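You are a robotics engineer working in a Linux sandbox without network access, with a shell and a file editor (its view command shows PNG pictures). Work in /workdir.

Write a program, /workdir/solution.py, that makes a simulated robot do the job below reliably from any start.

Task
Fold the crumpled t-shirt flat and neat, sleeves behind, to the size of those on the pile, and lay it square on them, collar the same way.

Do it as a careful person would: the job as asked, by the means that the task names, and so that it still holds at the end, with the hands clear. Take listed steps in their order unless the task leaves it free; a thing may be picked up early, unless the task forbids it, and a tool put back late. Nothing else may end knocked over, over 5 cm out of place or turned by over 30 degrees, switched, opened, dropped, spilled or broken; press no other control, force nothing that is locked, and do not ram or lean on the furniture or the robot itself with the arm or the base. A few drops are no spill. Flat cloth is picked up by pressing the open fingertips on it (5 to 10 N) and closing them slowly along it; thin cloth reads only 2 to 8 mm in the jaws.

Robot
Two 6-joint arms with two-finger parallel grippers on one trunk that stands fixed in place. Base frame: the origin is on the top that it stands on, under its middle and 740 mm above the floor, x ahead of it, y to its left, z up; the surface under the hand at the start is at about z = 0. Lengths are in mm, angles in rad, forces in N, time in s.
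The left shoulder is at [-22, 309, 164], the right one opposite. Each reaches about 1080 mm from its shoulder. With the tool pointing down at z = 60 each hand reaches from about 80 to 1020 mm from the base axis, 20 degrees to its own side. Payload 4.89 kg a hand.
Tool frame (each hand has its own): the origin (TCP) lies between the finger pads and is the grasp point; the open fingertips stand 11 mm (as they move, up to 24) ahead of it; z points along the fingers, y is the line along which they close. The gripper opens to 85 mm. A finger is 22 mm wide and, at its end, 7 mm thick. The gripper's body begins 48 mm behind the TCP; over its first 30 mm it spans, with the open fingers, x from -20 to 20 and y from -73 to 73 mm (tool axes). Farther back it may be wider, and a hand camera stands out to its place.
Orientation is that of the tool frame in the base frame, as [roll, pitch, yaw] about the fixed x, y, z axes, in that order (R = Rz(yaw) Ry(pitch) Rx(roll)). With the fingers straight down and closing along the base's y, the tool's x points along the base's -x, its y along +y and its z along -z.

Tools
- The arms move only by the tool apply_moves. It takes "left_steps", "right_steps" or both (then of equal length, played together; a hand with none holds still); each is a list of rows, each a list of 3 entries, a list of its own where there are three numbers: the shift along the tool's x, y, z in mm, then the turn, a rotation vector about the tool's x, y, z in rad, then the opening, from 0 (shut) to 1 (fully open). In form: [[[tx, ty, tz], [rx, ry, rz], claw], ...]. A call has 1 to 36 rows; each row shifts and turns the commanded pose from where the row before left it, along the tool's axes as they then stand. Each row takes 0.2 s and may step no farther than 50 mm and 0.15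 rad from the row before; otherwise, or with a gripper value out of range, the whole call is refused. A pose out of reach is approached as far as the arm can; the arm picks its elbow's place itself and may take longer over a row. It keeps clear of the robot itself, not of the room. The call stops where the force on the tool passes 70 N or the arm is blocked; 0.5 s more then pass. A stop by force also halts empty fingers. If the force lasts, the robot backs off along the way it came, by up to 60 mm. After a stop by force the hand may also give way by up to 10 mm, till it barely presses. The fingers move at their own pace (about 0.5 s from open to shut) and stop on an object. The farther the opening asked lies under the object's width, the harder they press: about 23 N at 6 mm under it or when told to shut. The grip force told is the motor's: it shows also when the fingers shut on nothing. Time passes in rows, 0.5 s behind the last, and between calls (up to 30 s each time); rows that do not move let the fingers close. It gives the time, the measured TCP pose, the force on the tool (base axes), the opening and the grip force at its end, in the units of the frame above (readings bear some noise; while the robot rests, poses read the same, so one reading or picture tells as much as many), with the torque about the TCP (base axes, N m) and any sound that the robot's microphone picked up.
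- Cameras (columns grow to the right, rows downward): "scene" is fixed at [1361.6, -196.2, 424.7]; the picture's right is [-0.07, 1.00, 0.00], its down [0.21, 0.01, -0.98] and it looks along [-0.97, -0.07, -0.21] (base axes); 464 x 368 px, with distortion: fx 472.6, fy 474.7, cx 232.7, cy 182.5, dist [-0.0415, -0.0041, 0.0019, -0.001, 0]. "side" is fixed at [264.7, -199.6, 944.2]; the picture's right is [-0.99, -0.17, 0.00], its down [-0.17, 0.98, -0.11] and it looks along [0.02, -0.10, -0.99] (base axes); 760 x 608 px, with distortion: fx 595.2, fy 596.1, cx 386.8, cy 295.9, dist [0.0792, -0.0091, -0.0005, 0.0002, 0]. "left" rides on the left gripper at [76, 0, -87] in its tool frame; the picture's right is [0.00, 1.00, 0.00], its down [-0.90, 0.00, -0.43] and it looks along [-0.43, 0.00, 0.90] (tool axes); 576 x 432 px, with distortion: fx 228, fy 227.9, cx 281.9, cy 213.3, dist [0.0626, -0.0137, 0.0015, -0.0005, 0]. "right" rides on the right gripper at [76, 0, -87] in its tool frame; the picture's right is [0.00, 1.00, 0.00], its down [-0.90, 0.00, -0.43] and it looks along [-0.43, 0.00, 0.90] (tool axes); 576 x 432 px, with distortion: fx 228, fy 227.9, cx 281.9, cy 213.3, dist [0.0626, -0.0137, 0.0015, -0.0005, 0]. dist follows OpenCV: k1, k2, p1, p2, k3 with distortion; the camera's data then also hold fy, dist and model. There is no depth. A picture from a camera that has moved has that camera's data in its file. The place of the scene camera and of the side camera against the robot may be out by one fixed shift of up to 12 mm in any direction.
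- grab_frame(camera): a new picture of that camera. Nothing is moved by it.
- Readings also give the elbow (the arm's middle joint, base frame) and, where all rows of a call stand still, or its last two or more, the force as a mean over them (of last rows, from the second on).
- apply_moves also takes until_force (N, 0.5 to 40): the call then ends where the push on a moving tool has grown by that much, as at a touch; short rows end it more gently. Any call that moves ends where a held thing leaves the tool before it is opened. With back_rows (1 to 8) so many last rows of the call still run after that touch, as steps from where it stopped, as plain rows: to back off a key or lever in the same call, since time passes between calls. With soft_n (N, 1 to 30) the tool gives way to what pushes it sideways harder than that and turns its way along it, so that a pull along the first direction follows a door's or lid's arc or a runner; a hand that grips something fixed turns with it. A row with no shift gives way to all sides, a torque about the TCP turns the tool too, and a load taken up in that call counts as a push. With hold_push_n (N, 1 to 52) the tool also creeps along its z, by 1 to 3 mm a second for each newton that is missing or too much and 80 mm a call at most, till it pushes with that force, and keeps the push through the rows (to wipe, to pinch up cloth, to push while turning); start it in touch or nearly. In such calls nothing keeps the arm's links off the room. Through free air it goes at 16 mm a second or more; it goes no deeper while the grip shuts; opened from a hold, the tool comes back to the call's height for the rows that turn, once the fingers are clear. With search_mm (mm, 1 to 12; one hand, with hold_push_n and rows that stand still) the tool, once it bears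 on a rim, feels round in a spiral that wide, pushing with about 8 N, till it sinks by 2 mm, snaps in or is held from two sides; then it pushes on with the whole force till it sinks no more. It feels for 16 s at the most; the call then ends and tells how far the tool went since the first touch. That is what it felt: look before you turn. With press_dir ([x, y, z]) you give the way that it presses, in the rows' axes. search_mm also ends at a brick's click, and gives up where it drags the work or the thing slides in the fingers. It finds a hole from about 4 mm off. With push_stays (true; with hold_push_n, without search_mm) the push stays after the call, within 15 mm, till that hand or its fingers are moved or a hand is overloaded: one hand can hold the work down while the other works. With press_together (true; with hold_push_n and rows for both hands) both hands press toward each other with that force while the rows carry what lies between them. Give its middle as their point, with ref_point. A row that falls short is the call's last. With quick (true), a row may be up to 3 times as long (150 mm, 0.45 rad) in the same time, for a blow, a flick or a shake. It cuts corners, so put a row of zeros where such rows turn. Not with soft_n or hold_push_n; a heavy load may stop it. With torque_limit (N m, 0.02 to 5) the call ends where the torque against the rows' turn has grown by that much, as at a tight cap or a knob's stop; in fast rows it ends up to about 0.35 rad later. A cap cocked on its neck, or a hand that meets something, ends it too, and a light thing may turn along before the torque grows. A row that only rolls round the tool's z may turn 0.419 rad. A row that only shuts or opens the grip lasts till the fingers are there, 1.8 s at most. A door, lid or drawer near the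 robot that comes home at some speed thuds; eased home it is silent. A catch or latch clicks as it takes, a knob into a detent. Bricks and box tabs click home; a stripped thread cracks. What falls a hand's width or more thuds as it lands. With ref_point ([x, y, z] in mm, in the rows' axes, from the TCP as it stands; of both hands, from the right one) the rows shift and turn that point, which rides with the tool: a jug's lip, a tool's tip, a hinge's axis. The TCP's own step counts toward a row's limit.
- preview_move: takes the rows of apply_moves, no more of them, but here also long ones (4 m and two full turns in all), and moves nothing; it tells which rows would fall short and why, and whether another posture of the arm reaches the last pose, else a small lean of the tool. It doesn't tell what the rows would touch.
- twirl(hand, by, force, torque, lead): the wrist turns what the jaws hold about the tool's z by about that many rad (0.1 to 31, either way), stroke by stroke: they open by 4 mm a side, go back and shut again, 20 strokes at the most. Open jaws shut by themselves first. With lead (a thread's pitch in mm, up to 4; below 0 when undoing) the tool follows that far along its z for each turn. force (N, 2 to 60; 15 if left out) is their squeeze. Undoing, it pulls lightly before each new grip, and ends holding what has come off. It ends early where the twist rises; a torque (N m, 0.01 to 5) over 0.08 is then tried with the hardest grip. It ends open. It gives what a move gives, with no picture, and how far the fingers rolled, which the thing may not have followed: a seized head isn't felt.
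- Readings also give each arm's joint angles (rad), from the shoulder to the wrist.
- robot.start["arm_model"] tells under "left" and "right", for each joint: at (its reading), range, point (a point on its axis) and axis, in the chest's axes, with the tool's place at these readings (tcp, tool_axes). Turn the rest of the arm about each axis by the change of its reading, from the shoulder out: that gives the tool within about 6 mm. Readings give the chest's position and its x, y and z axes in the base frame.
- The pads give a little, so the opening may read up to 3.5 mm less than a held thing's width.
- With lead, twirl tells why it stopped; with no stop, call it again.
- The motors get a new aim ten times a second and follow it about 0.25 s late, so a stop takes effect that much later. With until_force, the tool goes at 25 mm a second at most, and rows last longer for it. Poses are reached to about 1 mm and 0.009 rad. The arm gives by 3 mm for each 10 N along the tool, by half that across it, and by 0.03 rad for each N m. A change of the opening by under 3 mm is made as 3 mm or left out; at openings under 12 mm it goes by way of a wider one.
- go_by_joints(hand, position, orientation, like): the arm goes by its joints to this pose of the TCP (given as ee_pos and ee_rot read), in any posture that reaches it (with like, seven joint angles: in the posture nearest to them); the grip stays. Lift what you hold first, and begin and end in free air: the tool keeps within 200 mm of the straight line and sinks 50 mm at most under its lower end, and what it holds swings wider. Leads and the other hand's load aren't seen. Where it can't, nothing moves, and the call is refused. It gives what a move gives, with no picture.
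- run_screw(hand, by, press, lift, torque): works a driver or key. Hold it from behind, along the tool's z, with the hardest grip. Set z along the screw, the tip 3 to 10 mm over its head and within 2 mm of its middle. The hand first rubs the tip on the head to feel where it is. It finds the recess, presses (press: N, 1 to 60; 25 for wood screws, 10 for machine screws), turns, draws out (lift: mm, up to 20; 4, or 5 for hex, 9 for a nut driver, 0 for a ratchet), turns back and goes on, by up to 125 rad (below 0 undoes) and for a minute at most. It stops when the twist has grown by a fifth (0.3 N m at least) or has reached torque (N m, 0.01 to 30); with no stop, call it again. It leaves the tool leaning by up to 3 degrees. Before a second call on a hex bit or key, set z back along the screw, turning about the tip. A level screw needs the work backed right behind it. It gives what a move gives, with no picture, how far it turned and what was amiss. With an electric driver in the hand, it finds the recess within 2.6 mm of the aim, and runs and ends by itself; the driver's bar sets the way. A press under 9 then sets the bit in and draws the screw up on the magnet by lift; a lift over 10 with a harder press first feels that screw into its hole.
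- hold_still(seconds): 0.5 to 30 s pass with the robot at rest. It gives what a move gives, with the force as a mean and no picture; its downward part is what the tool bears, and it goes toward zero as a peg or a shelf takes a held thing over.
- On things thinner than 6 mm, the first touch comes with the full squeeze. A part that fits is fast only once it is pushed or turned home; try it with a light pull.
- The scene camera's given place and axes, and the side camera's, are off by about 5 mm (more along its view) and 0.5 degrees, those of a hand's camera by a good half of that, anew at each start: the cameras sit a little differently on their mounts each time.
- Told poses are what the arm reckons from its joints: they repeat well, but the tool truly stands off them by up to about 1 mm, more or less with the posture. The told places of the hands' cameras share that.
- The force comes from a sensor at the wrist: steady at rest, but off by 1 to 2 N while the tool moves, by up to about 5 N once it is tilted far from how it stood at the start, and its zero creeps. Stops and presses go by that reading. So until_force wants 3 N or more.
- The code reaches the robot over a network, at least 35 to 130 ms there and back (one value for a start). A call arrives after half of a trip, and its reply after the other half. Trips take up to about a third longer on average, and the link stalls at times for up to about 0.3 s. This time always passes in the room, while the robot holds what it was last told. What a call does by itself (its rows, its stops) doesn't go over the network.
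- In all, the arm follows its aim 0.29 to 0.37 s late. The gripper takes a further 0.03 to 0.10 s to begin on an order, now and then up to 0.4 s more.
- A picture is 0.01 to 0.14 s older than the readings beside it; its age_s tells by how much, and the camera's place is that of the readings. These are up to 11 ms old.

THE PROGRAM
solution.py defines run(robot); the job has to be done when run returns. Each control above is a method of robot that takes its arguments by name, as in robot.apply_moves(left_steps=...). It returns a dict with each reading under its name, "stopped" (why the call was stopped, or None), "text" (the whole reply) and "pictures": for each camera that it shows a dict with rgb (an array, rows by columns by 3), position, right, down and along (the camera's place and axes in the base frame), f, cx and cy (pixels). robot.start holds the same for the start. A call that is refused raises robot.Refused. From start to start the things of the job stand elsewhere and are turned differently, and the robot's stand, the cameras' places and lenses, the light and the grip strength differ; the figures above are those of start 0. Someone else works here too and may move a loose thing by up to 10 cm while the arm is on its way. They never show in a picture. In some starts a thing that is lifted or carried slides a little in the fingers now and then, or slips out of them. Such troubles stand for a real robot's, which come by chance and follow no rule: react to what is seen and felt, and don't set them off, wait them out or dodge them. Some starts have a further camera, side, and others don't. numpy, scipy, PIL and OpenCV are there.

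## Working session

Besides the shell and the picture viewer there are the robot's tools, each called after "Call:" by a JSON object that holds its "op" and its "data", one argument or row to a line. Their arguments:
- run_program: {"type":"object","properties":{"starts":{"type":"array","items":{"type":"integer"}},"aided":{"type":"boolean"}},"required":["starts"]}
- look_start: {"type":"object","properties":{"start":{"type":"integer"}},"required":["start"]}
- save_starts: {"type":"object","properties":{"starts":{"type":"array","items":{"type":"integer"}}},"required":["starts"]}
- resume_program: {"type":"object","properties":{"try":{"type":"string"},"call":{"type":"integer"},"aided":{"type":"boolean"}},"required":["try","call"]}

Start 0 reads:
time: 0.0
left_ee_pos: [472.4, -48.7, 283.5]
left_ee_rot: [-3.141, 0.0, 3.136]
left_contact_force: [0.0, 0.0, 0.0]
left_moment: [0.0, 0.0, 0.0]
left_width: 85.2
left_gripper_force: 0.0
left_joint angles: [0.634, 0.288, 0.0, 1.401, 1.689, 1.571, 0.628]
left_elbow: [153.1, 342.9, 572.1]
right_ee_pos: [376.0, -504.1, 266.5]
right_ee_rot: [3.142, 0.002, -3.14]
right_contact_force: [0.0, 0.0, 0.0]
right_moment: [0.0, 0.0, 0.0]
right_width: 85.2
right_gripper_force: 0.0
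right_joint angles: [-0.682, -0.471, 0.0, 2.129, 1.66, 1.569, -0.684]
right_elbow: [-85.1, -293.2, 543.0]
chest position: [-0.1, -0.0, 163.9]
chest axes: [[1.0, -0.0002, 0.0], [0.0002, 1.0, 0.0], [0.0, 0.0, 1.0]]
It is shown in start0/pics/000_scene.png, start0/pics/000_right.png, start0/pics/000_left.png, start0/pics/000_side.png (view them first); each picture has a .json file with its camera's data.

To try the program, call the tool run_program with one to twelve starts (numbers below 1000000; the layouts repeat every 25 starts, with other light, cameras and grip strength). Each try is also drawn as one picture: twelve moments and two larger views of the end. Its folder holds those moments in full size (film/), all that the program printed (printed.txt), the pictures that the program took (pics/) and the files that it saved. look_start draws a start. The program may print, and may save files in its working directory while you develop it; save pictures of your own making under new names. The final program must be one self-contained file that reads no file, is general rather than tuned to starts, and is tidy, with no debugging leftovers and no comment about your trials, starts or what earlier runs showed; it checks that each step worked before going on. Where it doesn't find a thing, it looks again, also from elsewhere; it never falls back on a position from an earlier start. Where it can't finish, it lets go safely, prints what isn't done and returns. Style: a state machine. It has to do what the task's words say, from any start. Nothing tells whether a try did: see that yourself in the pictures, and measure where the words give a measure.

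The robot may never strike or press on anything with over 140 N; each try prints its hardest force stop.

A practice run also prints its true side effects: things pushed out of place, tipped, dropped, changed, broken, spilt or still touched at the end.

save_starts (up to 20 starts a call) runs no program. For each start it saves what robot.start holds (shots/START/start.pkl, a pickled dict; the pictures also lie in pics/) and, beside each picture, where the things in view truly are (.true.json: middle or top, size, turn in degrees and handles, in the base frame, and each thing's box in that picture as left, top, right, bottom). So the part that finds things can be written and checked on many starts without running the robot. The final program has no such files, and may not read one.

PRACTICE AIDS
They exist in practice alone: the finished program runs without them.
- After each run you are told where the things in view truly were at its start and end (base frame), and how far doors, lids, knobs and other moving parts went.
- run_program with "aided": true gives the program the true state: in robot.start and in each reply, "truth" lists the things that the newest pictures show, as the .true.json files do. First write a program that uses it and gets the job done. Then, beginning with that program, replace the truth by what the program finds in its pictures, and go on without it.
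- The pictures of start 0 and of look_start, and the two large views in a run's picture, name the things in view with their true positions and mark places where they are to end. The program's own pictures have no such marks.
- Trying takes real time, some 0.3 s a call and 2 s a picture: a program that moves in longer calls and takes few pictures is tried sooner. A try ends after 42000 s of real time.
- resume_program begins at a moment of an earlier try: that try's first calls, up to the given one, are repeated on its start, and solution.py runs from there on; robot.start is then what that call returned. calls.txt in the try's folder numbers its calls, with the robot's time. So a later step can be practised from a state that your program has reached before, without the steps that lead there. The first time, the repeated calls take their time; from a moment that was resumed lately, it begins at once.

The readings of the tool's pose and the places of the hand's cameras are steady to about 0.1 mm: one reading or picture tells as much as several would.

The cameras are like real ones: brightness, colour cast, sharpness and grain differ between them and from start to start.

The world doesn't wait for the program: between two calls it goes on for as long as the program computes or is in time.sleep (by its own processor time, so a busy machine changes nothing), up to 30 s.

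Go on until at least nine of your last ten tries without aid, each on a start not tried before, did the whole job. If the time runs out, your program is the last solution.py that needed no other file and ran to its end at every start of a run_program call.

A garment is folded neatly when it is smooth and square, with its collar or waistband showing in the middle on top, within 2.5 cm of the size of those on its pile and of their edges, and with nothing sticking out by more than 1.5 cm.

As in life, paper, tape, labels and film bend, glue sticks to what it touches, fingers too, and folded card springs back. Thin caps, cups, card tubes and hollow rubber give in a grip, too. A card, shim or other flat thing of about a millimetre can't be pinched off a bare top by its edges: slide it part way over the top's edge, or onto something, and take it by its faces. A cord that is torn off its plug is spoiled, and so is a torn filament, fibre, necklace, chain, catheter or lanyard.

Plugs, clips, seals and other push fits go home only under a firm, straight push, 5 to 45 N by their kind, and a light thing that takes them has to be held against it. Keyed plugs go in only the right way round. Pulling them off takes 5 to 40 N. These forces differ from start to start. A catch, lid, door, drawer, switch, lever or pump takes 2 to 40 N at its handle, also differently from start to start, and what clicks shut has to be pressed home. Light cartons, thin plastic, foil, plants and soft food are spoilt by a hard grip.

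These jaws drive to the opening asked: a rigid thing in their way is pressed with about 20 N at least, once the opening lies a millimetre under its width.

```bash
cd /workdir; ls -laR . | head -50; cat start0/pics/*.json; nproc; free -g; python3 -c "import numpy, scipy, cv2, PIL; print(numpy.__version__, scipy.__version__, cv2.__version__, PIL.__version__)"; pip list 2>/dev/null
```

```text
.:
total 16
drwxr-xr-x  4 agent agent 4096 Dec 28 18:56 .
drwxr-xr-x 22 root  root  4096 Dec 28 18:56 ..
drwxr-xr-x  2 agent agent 4096 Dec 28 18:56 pics
drwxr-xr-x  3 agent agent 4096 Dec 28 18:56 start0

./pics:
total 8
drwxr-xr-x 2 agent agent 4096 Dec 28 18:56 .
drwxr-xr-x 4 agent agent 4096 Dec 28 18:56 ..

./start0:
total 12
drwxr-xr-x 3 agent agent 4096 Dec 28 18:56 .
drwxr-xr-x 4 agent agent 4096 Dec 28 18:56 ..
drwxr-xr-x 2 agent agent 4096 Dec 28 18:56 pics

./start0/pics:
total 1468
drwxr-xr-x 2 agent agent   4096 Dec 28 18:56 .
drwxr-xr-x 3 agent agent   4096 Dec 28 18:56 ..
-rw-r--r-- 1 agent agent    273 Jan  1  1970 000_left.json
-rw-r--r-- 1 agent agent 359165 Jan  1  1970 000_left.png
-rw-r--r-- 1 agent agent    272 Jan  1  1970 000_right.json
-rw-r--r-- 1 agent agent 306779 Jan  1  1970 000_right.png
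-rw-r--r-- 1 agent agent    275 Jan  1  1970 000_scene.json
-rw-r--r-- 1 agent agent 226778 Jan  1  1970 000_scene.png
-rw-r--r-- 1 agent agent    275 Jan  1  1970 000_side.json
-rw-r--r-- 1 agent agent 580972 Jan  1  1970 000_side.png
{"position": [395.1, -47.6, 370.3], "right": [0.0047, 1.0, -0.0006], "down": [0.9028, -0.0041, 0.4299], "along": [0.4299, -0.0026, -0.9028], "f": 228.0, "cx": 281.9, "cy": 213.3, "fy": 227.9, "dist": [0.0626, -0.0137, 0.0015, -0.0005, 0], "model": "radial", "age_s": 0.065}{"position": [299.9, -504.8, 353.6], "right": [-0.0012, 1.0, -0.0008], "down": [0.9019, 0.0014, 0.432], "along": [0.432, -0.0002, -0.9019], "f": 228.0, "cx": 281.9, "cy": 213.3, "fy": 227.9, "dist": [0.0626, -0.0137, 0.0015, -0.0005, 0], "model": "radial", "age_s": 0.067}{"position": [1361.6, -196.2, 424.7], "right": [-0.0695, 0.9976, 0.0], "down": [0.2121, 0.0148, -0.9771], "along": [-0.9748, -0.068, -0.2126], "f": 472.6, "cx": 232.7, "cy": 182.5, "fy": 474.7, "dist": [-0.0415, -0.0041, 0.0019, -0.001, 0], "model": "radial", "age_s": 0.081}{"position": [264.7, -199.6, 944.2], "right": [-0.9858, -0.1682, 0.0], "down": [-0.1673, 0.9801, -0.1065], "along": [0.0179, -0.105, -0.9943], "f": 595.2, "cx": 386.8, "cy": 295.9, "fy": 596.1, "dist": [0.0792, -0.0091, -0.0005, 0.0002, 0], "model": "radial", "age_s": 0.091}2
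               total        used        free      shared  buff/cache   available
Mem:               3           0           3           0           0           3
Swap:              0           0           0
2.3.5 1.16.1 4.12.0 12.3.0
```

View /workdir/start0/pics/000_scene.png

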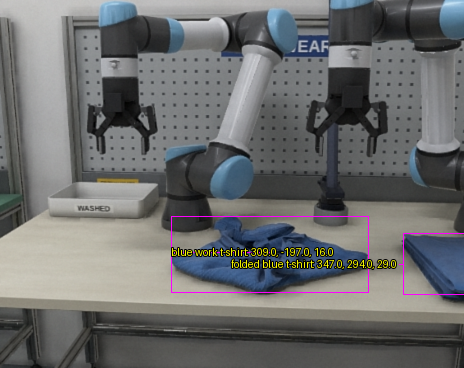

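View /workdir/start0/pics/000_side.png

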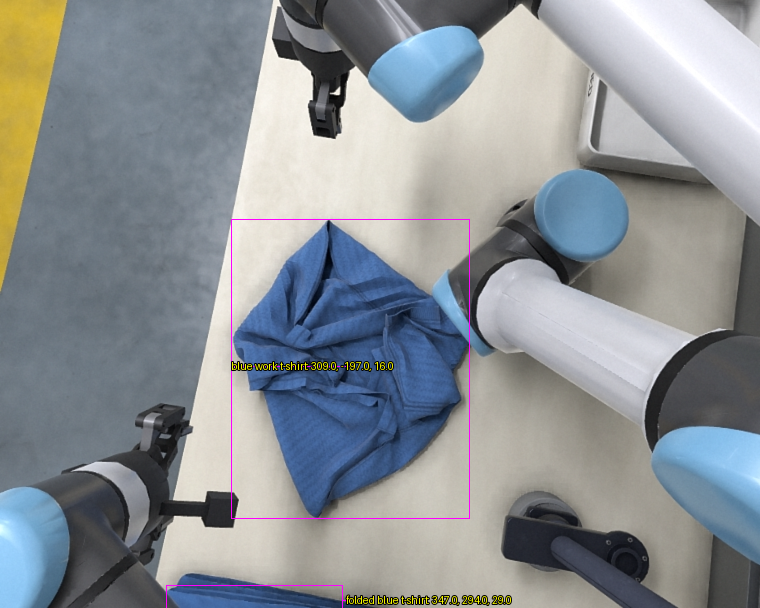

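View /workdir/start0/pics/000_left.png

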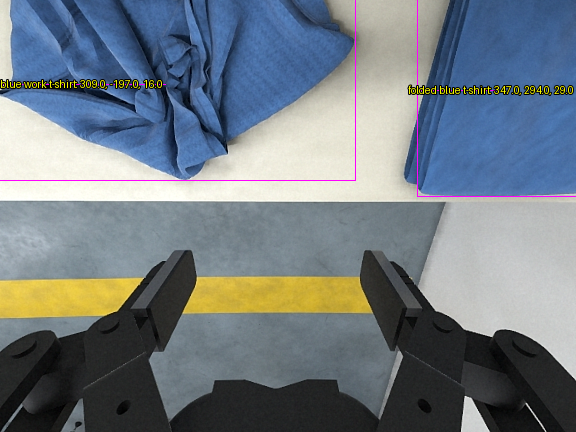

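View /workdir/start0/pics/000_right.png

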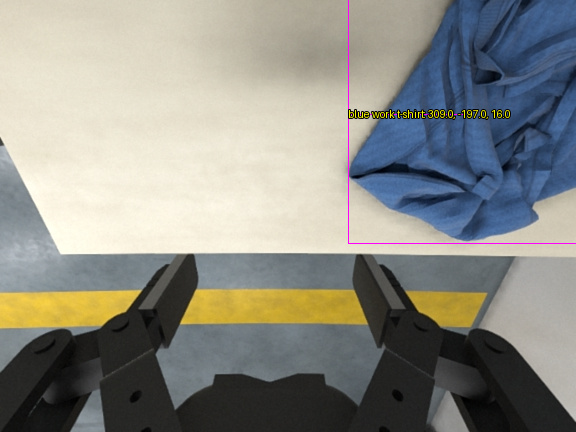

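Call:
{"op": "save_starts", "data": {
  "starts": [0,1,2,3,4,5,6,7,8,9,10,11,12,13,14,15,16,17,18,19]
}}

```text
shots/0: start.pkl, pics/000_scene.true.json, pics/000_right.true.json, pics/000_left.true.json, pics/000_side.true.json
shots/1: start.pkl, pics/000_scene.true.json, pics/000_right.true.json, pics/000_left.true.json, pics/000_side.true.json
shots/2: start.pkl, pics/000_scene.true.json, pics/000_right.true.json, pics/000_left.true.json, pics/000_side.true.json
shots/3: start.pkl, pics/000_scene.true.json, pics/000_right.true.json, pics/000_left.true.json, pics/000_side.true.json
shots/4: start.pkl, pics/000_scene.true.json, pics/000_right.true.json, pics/000_left.true.json, pics/000_side.true.json
shots/5: start.pkl, pics/000_scene.true.json, pics/000_right.true.json, pics/000_left.true.json, pics/000_side.true.json
shots/6: start.pkl, pics/000_scene.true.json, pics/000_right.true.json, pics/000_left.true.json, pics/000_side.true.json
shots/7: start.pkl, pics/000_scene.true.json, pics/000_right.true.json, pics/000_left.true.json, pics/000_side.true.json
shots/8: start.pkl, pics/000_scene.true.json, pics/000_right.true.json, pics/000_left.true.json, pics/000_side.true.json
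shots/9: start.pkl, pics/000_scene.true.json, pics/000_right.true.json, pics/000_left.true.json, pics/000_side.true.json
shots/10: start.pkl, pics/000_scene.true.json, pics/000_right.true.json, pics/000_left.true.json, pics/000_side.true.json
shots/11: start.pkl, pics/000_scene.true.json, pics/000_right.true.json, pics/000_left.true.json, pics/000_side.true.json
shots/12: start.pkl, pics/000_scene.true.json, pics/000_right.true.json, pics/000_left.true.json, pics/000_side.true.json
shots/13: start.pkl, pics/000_scene.true.json, pics/000_right.true.json, pics/000_left.true.json, pics/000_side.true.json
shots/14: start.pkl, pics/000_scene.true.json, pics/000_right.true.json, pics/000_left.true.json, pics/000_side.true.json
shots/15: start.pkl, pics/000_scene.true.json, pics/000_right.true.json, pics/000_left.true.json, pics/000_side.true.json
shots/16: start.pkl, pics/000_scene.true.json, pics/000_right.true.json, pics/000_left.true.json, pics/000_side.true.json
shots/17: start.pkl, pics/000_scene.true.json, pics/000_right.true.json, pics/000_left.true.json, pics/000_side.true.json
shots/18: start.pkl, pics/000_scene.true.json, pics/000_right.true.json, pics/000_left.true.json, pics/000_side.true.json
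shots/19: start.pkl, pics/000_scene.true.json, pics/000_right.true.json, pics/000_left.true.json, pics/000_side.true.json
```

Call:
{"op": "look_start", "data": {
  "start": 1
}}

```text
time: 0.0
left_ee_pos: [467.3, -84.5, 290.1]
left_ee_rot: [-3.142, 0.0, 3.141]
left_contact_force: [0.0, 0.0, 0.0]
left_moment: [0.0, 0.0, 0.0]
left_width: 85.1
left_gripper_force: 0.1
left_joint angles: [0.684, 0.344, 0.0, 1.307, 1.653, 1.571, 0.682]
left_elbow: [166.9, 324.1, 564.0]
right_ee_pos: [412.9, -503.3, 329.9]
right_ee_rot: [-3.14, 0.0, 3.142]
right_contact_force: [0.0, 0.0, 0.0]
right_moment: [0.0, 0.0, 0.0]
right_width: 85.1
right_gripper_force: 0.0
right_joint angles: [-0.609, -0.374, 0.0, 1.913, 1.541, 1.573, -0.611]
right_elbow: [-63.0, -326.0, 560.0]
chest position: [0.1, -0.0, 164.0]
chest axes: [[1.0, -0.0002, 0.0], [0.0002, 1.0, 0.0], [0.0, 0.0, 1.0]]
pictures: runs/002_start1/pics/000_scene.png, runs/002_start1/pics/000_right.png, runs/002_start1/pics/000_left.png, runs/002_start1/pics/000_side.png
```

Call:
{"op": "save_starts", "data": {
  "starts": [20,21,22,23,24,25,26,27,28,29,30,31,32,33,34,35,36,37,38,39]
}}

```text
shots/20: start.pkl, pics/000_scene.true.json, pics/000_right.true.json, pics/000_left.true.json, pics/000_side.true.json
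shots/21: start.pkl, pics/000_scene.true.json, pics/000_right.true.json, pics/000_left.true.json, pics/000_side.true.json
shots/22: start.pkl, pics/000_scene.true.json, pics/000_right.true.json, pics/000_left.true.json, pics/000_side.true.json
shots/23: start.pkl, pics/000_scene.true.json, pics/000_right.true.json, pics/000_left.true.json, pics/000_side.true.json
shots/24: start.pkl, pics/000_scene.true.json, pics/000_right.true.json, pics/000_left.true.json, pics/000_side.true.json
shots/25: start.pkl, pics/000_scene.true.json, pics/000_right.true.json, pics/000_left.true.json, pics/000_side.true.json
shots/26: start.pkl, pics/000_scene.true.json, pics/000_right.true.json, pics/000_left.true.json, pics/000_side.true.json
shots/27: start.pkl, pics/000_scene.true.json, pics/000_right.true.json, pics/000_left.true.json, pics/000_side.true.json
shots/28: start.pkl, pics/000_scene.true.json, pics/000_right.true.json, pics/000_left.true.json, pics/000_side.true.json
shots/29: start.pkl, pics/000_scene.true.json, pics/000_right.true.json, pics/000_left.true.json, pics/000_side.true.json
shots/30: start.pkl, pics/000_scene.true.json, pics/000_right.true.json, pics/000_left.true.json, pics/000_side.true.json
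shots/31: start.pkl, pics/000_scene.true.json, pics/000_right.true.json, pics/000_left.true.json, pics/000_side.true.json
shots/32: start.pkl, pics/000_scene.true.json, pics/000_right.true.json, pics/000_left.true.json, pics/000_side.true.json
shots/33: start.pkl, pics/000_scene.true.json, pics/000_right.true.json, pics/000_left.true.json, pics/000_side.true.json
shots/34: start.pkl, pics/000_scene.true.json, pics/000_right.true.json, pics/000_left.true.json, pics/000_side.true.json
shots/35: start.pkl, pics/000_scene.true.json, pics/000_right.true.json, pics/000_left.true.json, pics/000_side.true.json
shots/36: start.pkl, pics/000_scene.true.json, pics/000_right.true.json, pics/000_left.true.json, pics/000_side.true.json
shots/37: start.pkl, pics/000_scene.true.json, pics/000_right.true.json, pics/000_left.true.json, pics/000_side.true.json
shots/38: start.pkl, pics/000_scene.true.json, pics/000_right.true.json, pics/000_left.true.json, pics/000_side.true.json
shots/39: start.pkl, pics/000_scene.true.json, pics/000_right.true.json, pics/000_left.true.json, pics/000_side.true.json
```

```bash
cd /workdir; ls shots/0 shots/0/pics; cat shots/0/pics/000_side.true.json; echo; cat shots/0/pics/000_scene.true.json; echo; python3 -c "
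import pickle
s=pickle.load(open('shots/0/start.pkl','rb'))
for k,v in s.items():
    if k=='pictures':
        for c,p in v.items(): print(c,{a:(b if a!='rgb' else b.shape) for a,b in p.items()})
    else: print(k,v)
"
```

```text
shots/0:
pics
start.pkl

shots/0/pics:
000_left.json
000_left.png
000_left.true.json
000_right.json
000_right.png
000_right.true.json
000_scene.json
000_scene.png
000_scene.true.json
000_side.json
000_side.png
000_side.true.json
{"time_s": 0.0, "things": [{"name": "blue work t-shirt", "centre": [309.0, -197.0, 16.0], "corners": [[504.0, -195.0, 24.0], [330.0, 41.0, 23.0], [157.0, -327.0, 41.0], [392.0, -402.0, 30.0]], "top_z": 62.0, "own_corners": [[358.0, -182.0, 36.0], [266.0, -102.0, 38.0], [250.0, -196.0, 35.0], [386.0, -224.0, 43.0]], "lies_open": 0.3, "neck": [216.0, -293.0, 35.0], "box": [231, 219, 469, 518]}, {"name": "folded blue t-shirt", "centre": [347.0, 294.0, 29.0], "size": [286.0, 372.0, 20.0], "yaw": 91.0, "tilt": 0, "foot_top_z": [20.0, 39.0], "box": [166, 585, 342, 612]}]}
{"time_s": 0.0, "things": [{"name": "blue work t-shirt", "centre": [309.0, -197.0, 16.0], "corners": [[504.0, -195.0, 24.0], [330.0, 41.0, 23.0], [157.0, -327.0, 41.0], [392.0, -402.0, 30.0]], "top_z": 62.0, "own_corners": [[358.0, -182.0, 36.0], [266.0, -102.0, 38.0], [250.0, -196.0, 35.0], [386.0, -224.0, 43.0]], "lies_open": 0.3, "neck": [216.0, -293.0, 35.0], "box": [171, 216, 368, 292]}, {"name": "folded blue t-shirt", "centre": [347.0, 294.0, 29.0], "size": [286.0, 372.0, 20.0], "yaw": 91.0, "tilt": 0, "foot_top_z": [20.0, 39.0], "box": [403, 233, 467, 294]}]}
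stopped None
text time: 0.0
left_ee_pos: [472.4, -48.7, 283.5]
left_ee_rot: [-3.141, 0.0, 3.136]
left_contact_force: [0.0, 0.0, 0.0]
left_moment: [0.0, 0.0, 0.0]
left_width: 85.2
left_gripper_force: 0.0
left_joint angles: [0.634, 0.288, 0.0, 1.401, 1.689, 1.571, 0.628]
left_elbow: [153.1, 342.9, 572.1]
right_ee_pos: [376.0, -504.1, 266.5]
right_ee_rot: [3.142, 0.002, -3.14]
right_contact_force: [0.0, 0.0, 0.0]
right_moment: [0.0, 0.0, 0.0]
right_width: 85.2
right_gripper_force: 0.0
right_joint angles: [-0.682, -0.471, 0.0, 2.129, 1.66, 1.569, -0.684]
right_elbow: [-85.1, -293.2, 543.0]
chest position: [-0.1, -0.0, 163.9]
chest axes: [[1.0, -0.0002, 0.0], [0.0002, 1.0, 0.0], [0.0, 0.0, 1.0]]
time 0.0
left_ee_pos [472.4, -48.7, 283.5]
left_ee_rot [-3.141, 0.0, 3.136]
left_contact_force [0.0, 0.0, 0.0]
left_moment [0.0, 0.0, 0.0]
left_width 85.2
left_gripper_force 0.0
left_joint angles [0.634, 0.288, 0.0, 1.401, 1.689, 1.571, 0.628]
left_elbow [153.1, 342.9, 572.1]
right_ee_pos [376.0, -504.1, 266.5]
right_ee_rot [3.142, 0.002, -3.14]
right_contact_force [0.0, 0.0, 0.0]
right_moment [0.0, 0.0, 0.0]
right_width 85.2
right_gripper_force 0.0
right_joint angles [-0.682, -0.471, 0.0, 2.129, 1.66, 1.569, -0.684]
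right_elbow [-85.1, -293.2, 543.0]
chest position [-0.1, -0.0, 163.9]
chest axes [[1.0, -0.0002, 0.0], [0.0002, 1.0, 0.0], [0.0, 0.0, 1.0]]
scene {'position': array([1361.6, -196.2,  424.7]), 'right': array([-0.0695,  0.9976,  0.    ]), 'down': array([ 0.2121,  0.0148, -0.9771]), 'along': array([-0.9748, -0.068 , -0.2126]), 'f': 472.6, 'cx': 232.7, 'cy': 182.5, 'fy': 474.7, 'dist': array([-0.0415, -0.0041,  0.0019, -0.001 ,  0.    ]), 'model': 'radial', 'age_s': 0.081, 'rgb': (368, 464, 3)}
right {'position': array([ 299.9, -504.8,  353.6]), 'right': array([-1.2e-03,  1.0e+00, -8.0e-04]), 'down': array([0.9019, 0.0014, 0.432 ]), 'along': array([ 4.320e-01, -2.000e-04, -9.019e-01]), 'f': 228.0, 'cx': 281.9, 'cy': 213.3, 'fy': 227.9, 'dist': array([ 0.0626, -0.0137,  0.0015, -0.0005,  0.    ]), 'model': 'radial', 'age_s': 0.067, 'rgb': (432, 576, 3)}
left {'position': array([395.1, -47.6, 370.3]), 'right': array([ 4.7e-03,  1.0e+00, -6.0e-04]), 'down': array([ 0.9028, -0.0041,  0.4299]), 'along': array([ 0.4299, -0.0026, -0.9028]), 'f': 228.0, 'cx': 281.9, 'cy': 213.3, 'fy': 227.9, 'dist': array([ 0.0626, -0.0137,  0.0015, -0.0005,  0.    ]), 'model': 'radial', 'age_s': 0.065, 'rgb': (432, 576, 3)}
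side {'position': array([ 264.7, -199.6,  944.2]), 'right': array([-0.9858, -0.1682,  0.    ]), 'down': array([-0.1673,  0.9801, -0.1065]), 'along': array([ 0.0179, -0.105 , -0.9943]), 'f': 595.2, 'cx': 386.8, 'cy': 295.9, 'fy': 596.1, 'dist': array([ 0.0792, -0.0091, -0.0005,  0.0002,  0.    ]), 'model': 'radial', 'age_s': 0.091, 'rgb': (608, 760, 3)}
arm_model {'left': {'at': [0.63321, 0.28711, 0.0, 1.40185, 1.68896, 1.57149, 0.62849], 'range': [[-2.96706, 2.96706], [-1.65806, 1.95477], [0.0, 0.0], [0.03491, 2.86234], [-1.15192, 4.76475], [-2.96706, 2.96706], [-3.05433, 3.05433]], 'point': [[60.0, 420.0, 0.0], [-21.7, 308.7, 0.0], [-21.7, 308.7, 0.0], [152.9, 343.1, 407.6], [466.7, 112.8, 361.4], [391.6, 10.4, 361.4], [472.2, -48.7, 261.4]], 'axis': [[0.0, 0.0, -1.0], [0.5917, 0.8062, 0.0], [0.0, 0.0, 0.0], [0.5917, 0.8062, 0.0], [-0.5917, -0.8062, 0.0], [0.8062, -0.5917, 0.0], [-0.0004, -0.0005, 1.0]], 'slides': [False, False, False, False, False, False, False], 'tcp': [472.3, -48.6, 119.4], 'tool_axes': [[-1.0, 0.0046, -0.0004], [0.0046, 1.0, 0.0005], [0.0004, 0.0005, -1.0]]}, 'right': {'at': [-0.68295, -0.47054, 0.0, 2.1293, 1.66033, 1.56888, -0.68434], 'range': [[-2.96706, 2.96706], [-1.65806, 1.95477], [0.0, 0.0], [0.03491, 2.86234], [-1.15192, 4.76475], [-2.96706, 2.96706], [-3.05433, 3.05433]], 'point': [[60.0, -420.0, 0.0], [147.1, -313.0, 0.0], [147.1, -313.0, 0.0], [-85.0, -293.0, 378.9], [217.9, -539.4, 344.4], [298.0, -440.9, 344.4], [375.8, -503.9, 244.6]], 'axis': [[0.0, 0.0, 1.0], [0.6311, 0.7757, 0.0], [0.0, 0.0, 0.0], [0.6311, 0.7757, 0.0], [-0.6311, -0.7757, 0.0], [-0.7757, 0.6311, -0.0016], [0.0024, 0.0005, -1.0]], 'slides': [False, False, False, False, False, False, False], 'tcp': [376.2, -503.9, 102.5], 'tool_axes': [[-1.0, -0.0014, -0.0024], [-0.0014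, 1.0, 0.0004], [0.0024, 0.0005, -1.0]]}}
```

```bash
cd /workdir; mkdir -p tools view; cat > tools/sheet.py <<'E'
import pickle,sys,cv2,numpy as np
def sheet(ims,cols,w):
    ims=[cv2.resize(i,(w,int(i.shape[0]*w/i.shape[1])),interpolation=cv2.INTER_AREA) for i in ims]
    h=max(i.shape[0] for i in ims)
    rows=(len(ims)+cols-1)//cols
    out=np.zeros((rows*h,cols*w,3),np.uint8)
    for k,i in enumerate(ims):
        out[k//cols*h:k//cols*h+i.shape[0],k%cols*w:k%cols*w+w]=i
    return out
if __name__=='__main__':
    for cam in ['scene','side','left','right']:
        ims=[]
        for s in range(25):
            d=pickle.load(open(f'shots/{s}/start.pkl','rb'))
            im=d['pictures'][cam]['rgb'][:,:,::-1].copy()
            cv2.putText(im,str(s),(5,40),0,1.4,(0,0,255),3)
            ims.append(im)
        cv2.imwrite(f'view/all_{cam}.png',sheet(ims,5,380))
E
python3 tools/sheet.py; python3 -c "
import pickle,json,numpy as np
for s in range(40):
    d=pickle.load(open(f'shots/{s}/start.pkl','rb'))
    th={}
    for c in d['pictures']:
        for t in json.load(open(f'shots/{s}/pics/000_{c}.true.json'))['things']: th[t['name']]=t
    print(s,[(c,p['position'].round().tolist(),p['rgb'].shape[:2],p['f']) for c,p in d['pictures'].items() if c in('scene','side')], d['arm_model']['left']['point'][0], d['chest position'])
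    for n,t in th.items(): print('     ',n,t.get('centre'),t.get('size'),t.get('yaw'),t.get('foot_top_z'),t.get('lies_open'))
"
```

```text
0 [('scene', [1362.0, -196.0, 425.0], (368, 464), 472.6), ('side', [265.0, -200.0, 944.0], (608, 760), 595.2)] [60.0, 420.0, 0.0] [-0.1, -0.0, 163.9]
      blue work t-shirt [309.0, -197.0, 16.0] None None None 0.3
      folded blue t-shirt [347.0, 294.0, 29.0] [286.0, 372.0, 20.0] 91.0 [20.0, 39.0] None
1 [('scene', [131.0, 430.0, 404.0], (368, 464), 472.6), ('side', [116.0, -41.0, 888.0], (608, 760), 560.2)] [60.0, 420.0, 0.0] [0.1, -0.0, 164.0]
      blue work t-shirt [304.0, -154.0, 16.0] None None None 0.3
2 [('scene', [746.0, -800.0, 462.0], (368, 464), 472.6), ('side', [79.0, -181.0, 912.0], (608, 760), 729.8)] [60.0, 420.0, 0.0] [0.1, -0.1, 164.1]
      blue work t-shirt [289.0, -202.0, 16.0] None None None 0.29
      folded blue t-shirt [329.0, 289.0, 9.0] [286.0, 372.0, 20.0] 89.0 [-4.0, 22.0] None
3 [('scene', [1138.0, -394.0, 321.0], (368, 464), 371.4), ('side', [95.0, -200.0, 979.0], (608, 760), 580.2)] [60.0, 420.0, 0.0] [-0.0, -0.1, 164.0]
      blue work t-shirt [281.0, -151.0, 16.0] None None None 0.29
4 [('scene', [1133.0, -266.0, 370.0], (368, 464), 393.4), ('side', [324.0, -263.0, 1016.0], (608, 760), 445.0)] [60.0, 420.0, 0.0] [0.0, 0.0, 163.9]
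      blue work t-shirt [270.0, -202.0, 16.0] None None None 0.29
5 [('scene', [770.0, -964.0, 321.0], (368, 464), 472.6), ('side', [51.0, -125.0, 932.0], (608, 760), 585.5)] [60.0, 420.0, 0.0] [-0.1, 0.0, 164.1]
      blue work t-shirt [284.0, -181.0, 16.0] None None None 0.3
6 [('scene', [713.0, -902.0, 503.0], (368, 464), 472.6), ('side', [459.0, -389.0, 957.0], (608, 760), 818.8)] [60.0, 420.0, 0.0] [0.0, 0.0, 164.0]
      blue work t-shirt [298.0, -200.0, 16.0] None None None 0.3
      folded blue t-shirt [329.0, 289.0, 9.0] [286.0, 372.0, 20.0] 89.0 [-4.0, 22.0] None
7 [('scene', [470.0, 432.0, 470.0], (368, 464), 472.6), ('side', [254.0, -230.0, 1006.0], (608, 760), 701.9)] [60.0, 420.0, 0.0] [0.0, 0.1, 164.0]
      blue work t-shirt [241.0, -172.0, 16.0] None None None 0.29
      white basket [590.0, 310.0, 30.0] [300.0, 230.0, 60.0] -90.0 [0.0, 60.0] None
8 [('scene', [974.0, -485.0, 442.0], (368, 464), 472.6), ('side', [356.0, -17.0, 1268.0], (608, 760), 818.8)] [60.0, 420.0, 0.0] [-0.0, -0.1, 164.1]
      blue work t-shirt [286.0, -156.0, 16.0] None None None 0.3
      folded blue t-shirt [329.0, 289.0, 9.0] [286.0, 372.0, 20.0] 89.0 [-4.0, 22.0] None
9 [('scene', [1023.0, -375.0, 497.0], (368, 464), 375.4), ('side', [160.0, -148.0, 955.0], (608, 760), 525.8)] [60.0, 420.0, 0.0] [0.0, 0.0, 164.0]
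      blue work t-shirt [326.0, -277.0, 16.0] None None None 0.3
      folded blue t-shirt [346.0, 244.0, 29.0] [286.0, 372.0, 20.0] 91.0 [20.0, 39.0] None
10 [('scene', [922.0, 149.0, 431.0], (368, 464), 394.7), ('side', [149.0, -230.0, 970.0], (608, 760), 723.3)] [60.0, 420.0, 0.0] [0.1, -0.1, 164.1]
      blue work t-shirt [274.0, -186.0, 16.0] None None None 0.3
      folded blue t-shirt [329.0, 289.0, 9.0] [286.0, 372.0, 20.0] 89.0 [-4.0, 22.0] None
11 [('scene', [626.0, 371.0, 352.0], (368, 464), 472.6), ('side', [150.0, -116.0, 922.0], (608, 760), 611.8)] [60.0, 420.0, 0.0] [0.1, 0.1, 164.0]
      blue work t-shirt [296.0, -235.0, 16.0] None None None 0.29
      folded blue t-shirt [347.0, 294.0, 29.0] [286.0, 372.0, 20.0] 91.0 [20.0, 39.0] None
12 [('scene', [-66.0, -1052.0, 386.0], (368, 464), 432.7), ('side', [230.0, -167.0, 980.0], (608, 760), 818.8)] [60.0, 420.0, 0.0] [-0.0, 0.0, 164.1]
      blue work t-shirt [338.0, -174.0, 16.0] None None None 0.3
13 [('scene', [988.0, -218.0, 393.0], (368, 464), 472.6), ('side', [153.0, -189.0, 921.0], (608, 760), 724.0)] [60.0, 420.0, 0.0] [0.0, -0.0, 164.0]
      blue work t-shirt [284.0, -185.0, 16.0] None None None 0.3
14 [('scene', [973.0, -520.0, 463.0], (368, 464), 404.9), ('side', [117.0, -63.0, 922.0], (608, 760), 575.5)] [60.0, 420.0, 0.0] [-0.2, -0.1, 164.0]
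      blue work t-shirt [244.0, -181.0, 16.0] None None None 0.3
      folded blue t-shirt [329.0, 289.0, 9.0] [286.0, 372.0, 20.0] 89.0 [-4.0, 22.0] None
15 [('scene', [684.0, 360.0, 314.0], (368, 464), 472.6), ('side', [117.0, -105.0, 907.0], (608, 760), 677.0)] [60.0, 420.0, 0.0] [-0.1, -0.0, 163.9]
      blue work t-shirt [261.0, -191.0, 16.0] None None None 0.3
      folded blue t-shirt [329.0, 289.0, 9.0] [286.0, 372.0, 20.0] 89.0 [-4.0, 22.0] None
16 [('scene', [940.0, -682.0, 421.0], (368, 464), 423.0), ('side', [233.0, -196.0, 978.0], (608, 760), 818.8)] [60.0, 420.0, 0.0] [-0.0, 0.1, 164.1]
      blue work t-shirt [275.0, -183.0, 16.0] None None None 0.3
      folded blue t-shirt [329.0, 289.0, 9.0] [286.0, 372.0, 20.0] 89.0 [-4.0, 22.0] None
17 [('scene', [951.0, -613.0, 423.0], (368, 464), 414.0), ('side', [525.0, -313.0, 931.0], (608, 760), 686.9)] [60.0, 420.0, 0.0] [0.1, 0.1, 164.1]
      blue work t-shirt [286.0, -202.0, 16.0] None None None 0.29
      folded blue t-shirt [346.0, 294.0, 29.0] [286.0, 372.0, 20.0] 91.0 [20.0, 39.0] None
18 [('scene', [803.0, -704.0, 420.0], (368, 464), 472.6), ('side', [65.0, 6.0, 1225.0], (608, 760), 818.8)] [60.0, 420.0, 0.0] [-0.1, -0.0, 164.0]
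      blue work t-shirt [322.0, -139.0, 16.0] None None None 0.3
      folded blue t-shirt [347.0, 294.0, 29.0] [286.0, 372.0, 20.0] 91.0 [20.0, 39.0] None
19 [('scene', [1356.0, -578.0, 623.0], (368, 464), 472.6), ('side', [265.0, -150.0, 978.0], (608, 760), 818.8)] [60.0, 420.0, 0.0] [-0.1, 0.1, 164.0]
      blue work t-shirt [305.0, -229.0, 16.0] None None None 0.3
20 [('scene', [1053.0, 322.0, 584.0], (368, 464), 472.6), ('side', [45.0, -119.0, 873.0], (608, 760), 763.8)] [60.0, 420.0, 0.0] [0.1, 0.1, 163.9]
      blue work t-shirt [340.0, -270.0, 16.0] None None None 0.29
      folded blue t-shirt [329.0, 239.0, 9.0] [286.0, 372.0, 20.0] 89.0 [-4.0, 22.0] None
21 [('scene', [847.0, -908.0, 535.0], (368, 464), 472.6), ('side', [284.0, -400.0, 1044.0], (608, 760), 818.8)] [60.0, 420.0, 0.0] [0.1, 0.1, 164.0]
      blue work t-shirt [293.0, -207.0, 16.0] None None None 0.3
22 [('scene', [704.0, 296.0, 398.0], (368, 464), 456.4), ('side', [213.0, 20.0, 870.0], (608, 760), 755.8)] [60.0, 420.0, 0.0] [0.1, -0.1, 163.9]
      blue work t-shirt [346.0, -225.0, 16.0] None None None 0.3
23 [('scene', [993.0, -552.0, 367.0], (368, 464), 472.6), ('side', [183.0, -118.0, 939.0], (608, 760), 536.7)] [60.0, 420.0, 0.0] [-0.1, -0.1, 164.1]
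      blue work t-shirt [314.0, -205.0, 16.0] None None None 0.29
      folded blue t-shirt [346.0, 294.0, 29.0] [286.0, 372.0, 20.0] 91.0 [20.0, 39.0] None
24 [('scene', [1024.0, -433.0, 485.0], (368, 464), 445.3), ('side', [254.0, -209.0, 967.0], (608, 760), 818.8)] [60.0, 420.0, 0.0] [-0.1, -0.1, 163.9]
      blue work t-shirt [260.0, -186.0, 16.0] None None None 0.3
25 [('scene', [1076.0, -424.0, 405.0], (368, 464), 418.9), ('side', [211.0, -177.0, 983.0], (608, 760), 467.5)] [60.0, 420.0, 0.0] [0.0, -0.1, 163.9]
      blue work t-shirt [309.0, -197.0, 16.0] None None None 0.3
26 [('scene', [1047.0, -364.0, 329.0], (368, 464), 435.7), ('side', [239.0, -240.0, 972.0], (608, 760), 539.1)] [60.0, 420.0, 0.0] [0.0, 0.1, 164.0]
      blue work t-shirt [304.0, -154.0, 16.0] None None None 0.3
27 [('scene', [1065.0, -705.0, 377.0], (368, 464), 390.0), ('side', [144.0, -112.0, 986.0], (608, 760), 490.6)] [60.0, 420.0, 0.0] [0.1, 0.1, 163.9]
      blue work t-shirt [289.0, -202.0, 16.0] None None None 0.29
28 [('scene', [1068.0, -50.0, 316.0], (368, 464), 472.6), ('side', [221.0, -407.0, 958.0], (608, 760), 818.8)] [60.0, 420.0, 0.0] [0.1, 0.0, 163.8]
      blue work t-shirt [281.0, -151.0, 16.0] None None None 0.29
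29 [('scene', [978.0, -437.0, 388.0], (368, 464), 428.4), ('side', [152.0, -204.0, 941.0], (608, 760), 604.8)] [60.0, 420.0, 0.0] [-0.2, -0.0, 164.0]
      blue work t-shirt [270.0, -202.0, 16.0] None None None 0.29
      folded blue t-shirt [347.0, 294.0, 29.0] [286.0, 372.0, 20.0] 91.0 [20.0, 39.0] None
30 [('scene', [842.0, -743.0, 309.0], (368, 464), 472.6), ('side', [39.0, -133.0, 903.0], (608, 760), 769.0)] [60.0, 420.0, 0.0] [-0.1, 0.0, 164.1]
      blue work t-shirt [284.0, -181.0, 16.0] None None None 0.3
31 [('scene', [1024.0, -531.0, 392.0], (368, 464), 411.7), ('side', [203.0, -187.0, 978.0], (608, 760), 477.6)] [60.0, 420.0, 0.0] [0.1, 0.1, 163.9]
      blue work t-shirt [298.0, -200.0, 16.0] None None None 0.3
      folded blue t-shirt [329.0, 289.0, 9.0] [286.0, 372.0, 20.0] 89.0 [-4.0, 22.0] None
32 [('scene', [297.0, 477.0, 320.0], (368, 464), 472.6), ('side', [4.0, 28.0, 1262.0], (608, 760), 793.9)] [60.0, 420.0, 0.0] [0.1, 0.1, 164.0]
      blue work t-shirt [241.0, -172.0, 16.0] None None None 0.29
      folded blue t-shirt [171.0, -689.0, 9.0] [286.0, 372.0, 20.0] -91.0 [-4.0, 22.0] None
33 [('scene', [555.0, -937.0, 312.0], (368, 464), 472.6), ('side', [173.0, -199.0, 923.0], (608, 760), 695.0)] [60.0, 420.0, 0.0] [-0.0, -0.2, 164.0]
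      blue work t-shirt [286.0, -156.0, 16.0] None None None 0.3
34 [('scene', [1090.0, -528.0, 315.0], (368, 464), 443.1), ('side', [228.0, -148.0, 959.0], (608, 760), 464.6)] [60.0, 420.0, 0.0] [0.0, -0.1, 164.1]
      blue work t-shirt [326.0, -277.0, 16.0] None None None 0.3
35 [('scene', [1088.0, -318.0, 476.0], (368, 464), 410.0), ('side', [302.0, -167.0, 994.0], (608, 760), 455.1)] [60.0, 420.0, 0.0] [-0.0, 0.1, 163.8]
      blue work t-shirt [274.0, -186.0, 16.0] None None None 0.3
36 [('scene', [901.0, -771.0, 312.0], (368, 464), 472.6), ('side', [77.0, -170.0, 934.0], (608, 760), 666.7)] [60.0, 420.0, 0.0] [0.1, -0.1, 164.1]
      blue work t-shirt [296.0, -234.0, 16.0] None None None 0.29
37 [('scene', [-0.0, -1002.0, 338.0], (368, 464), 459.2), ('side', [177.0, -130.0, 938.0], (608, 760), 556.1)] [60.0, 420.0, 0.0] [0.1, -0.1, 163.9]
      blue work t-shirt [338.0, -174.0, 16.0] None None None 0.3
      folded blue t-shirt [329.0, 289.0, 9.0] [286.0, 372.0, 20.0] 89.0 [-4.0, 22.0] None
38 [('scene', [992.0, -571.0, 462.0], (368, 464), 458.0), ('side', [124.0, -166.0, 949.0], (608, 760), 574.9)] [60.0, 420.0, 0.0] [0.1, 0.0, 163.9]
      blue work t-shirt [284.0, -185.0, 16.0] None None None 0.3
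39 [('scene', [178.0, 437.0, 406.0], (368, 464), 472.6), ('side', [-113.0, -188.0, 1270.0], (608, 760), 818.8)] [60.0, 420.0, 0.0] [0.1, 0.2, 164.0]
      blue work t-shirt [244.0, -181.0, 16.0] None None None 0.3
      folded blue t-shirt [347.0, 294.0, 29.0] [286.0, 372.0, 20.0] 91.0 [20.0, 39.0] None
```

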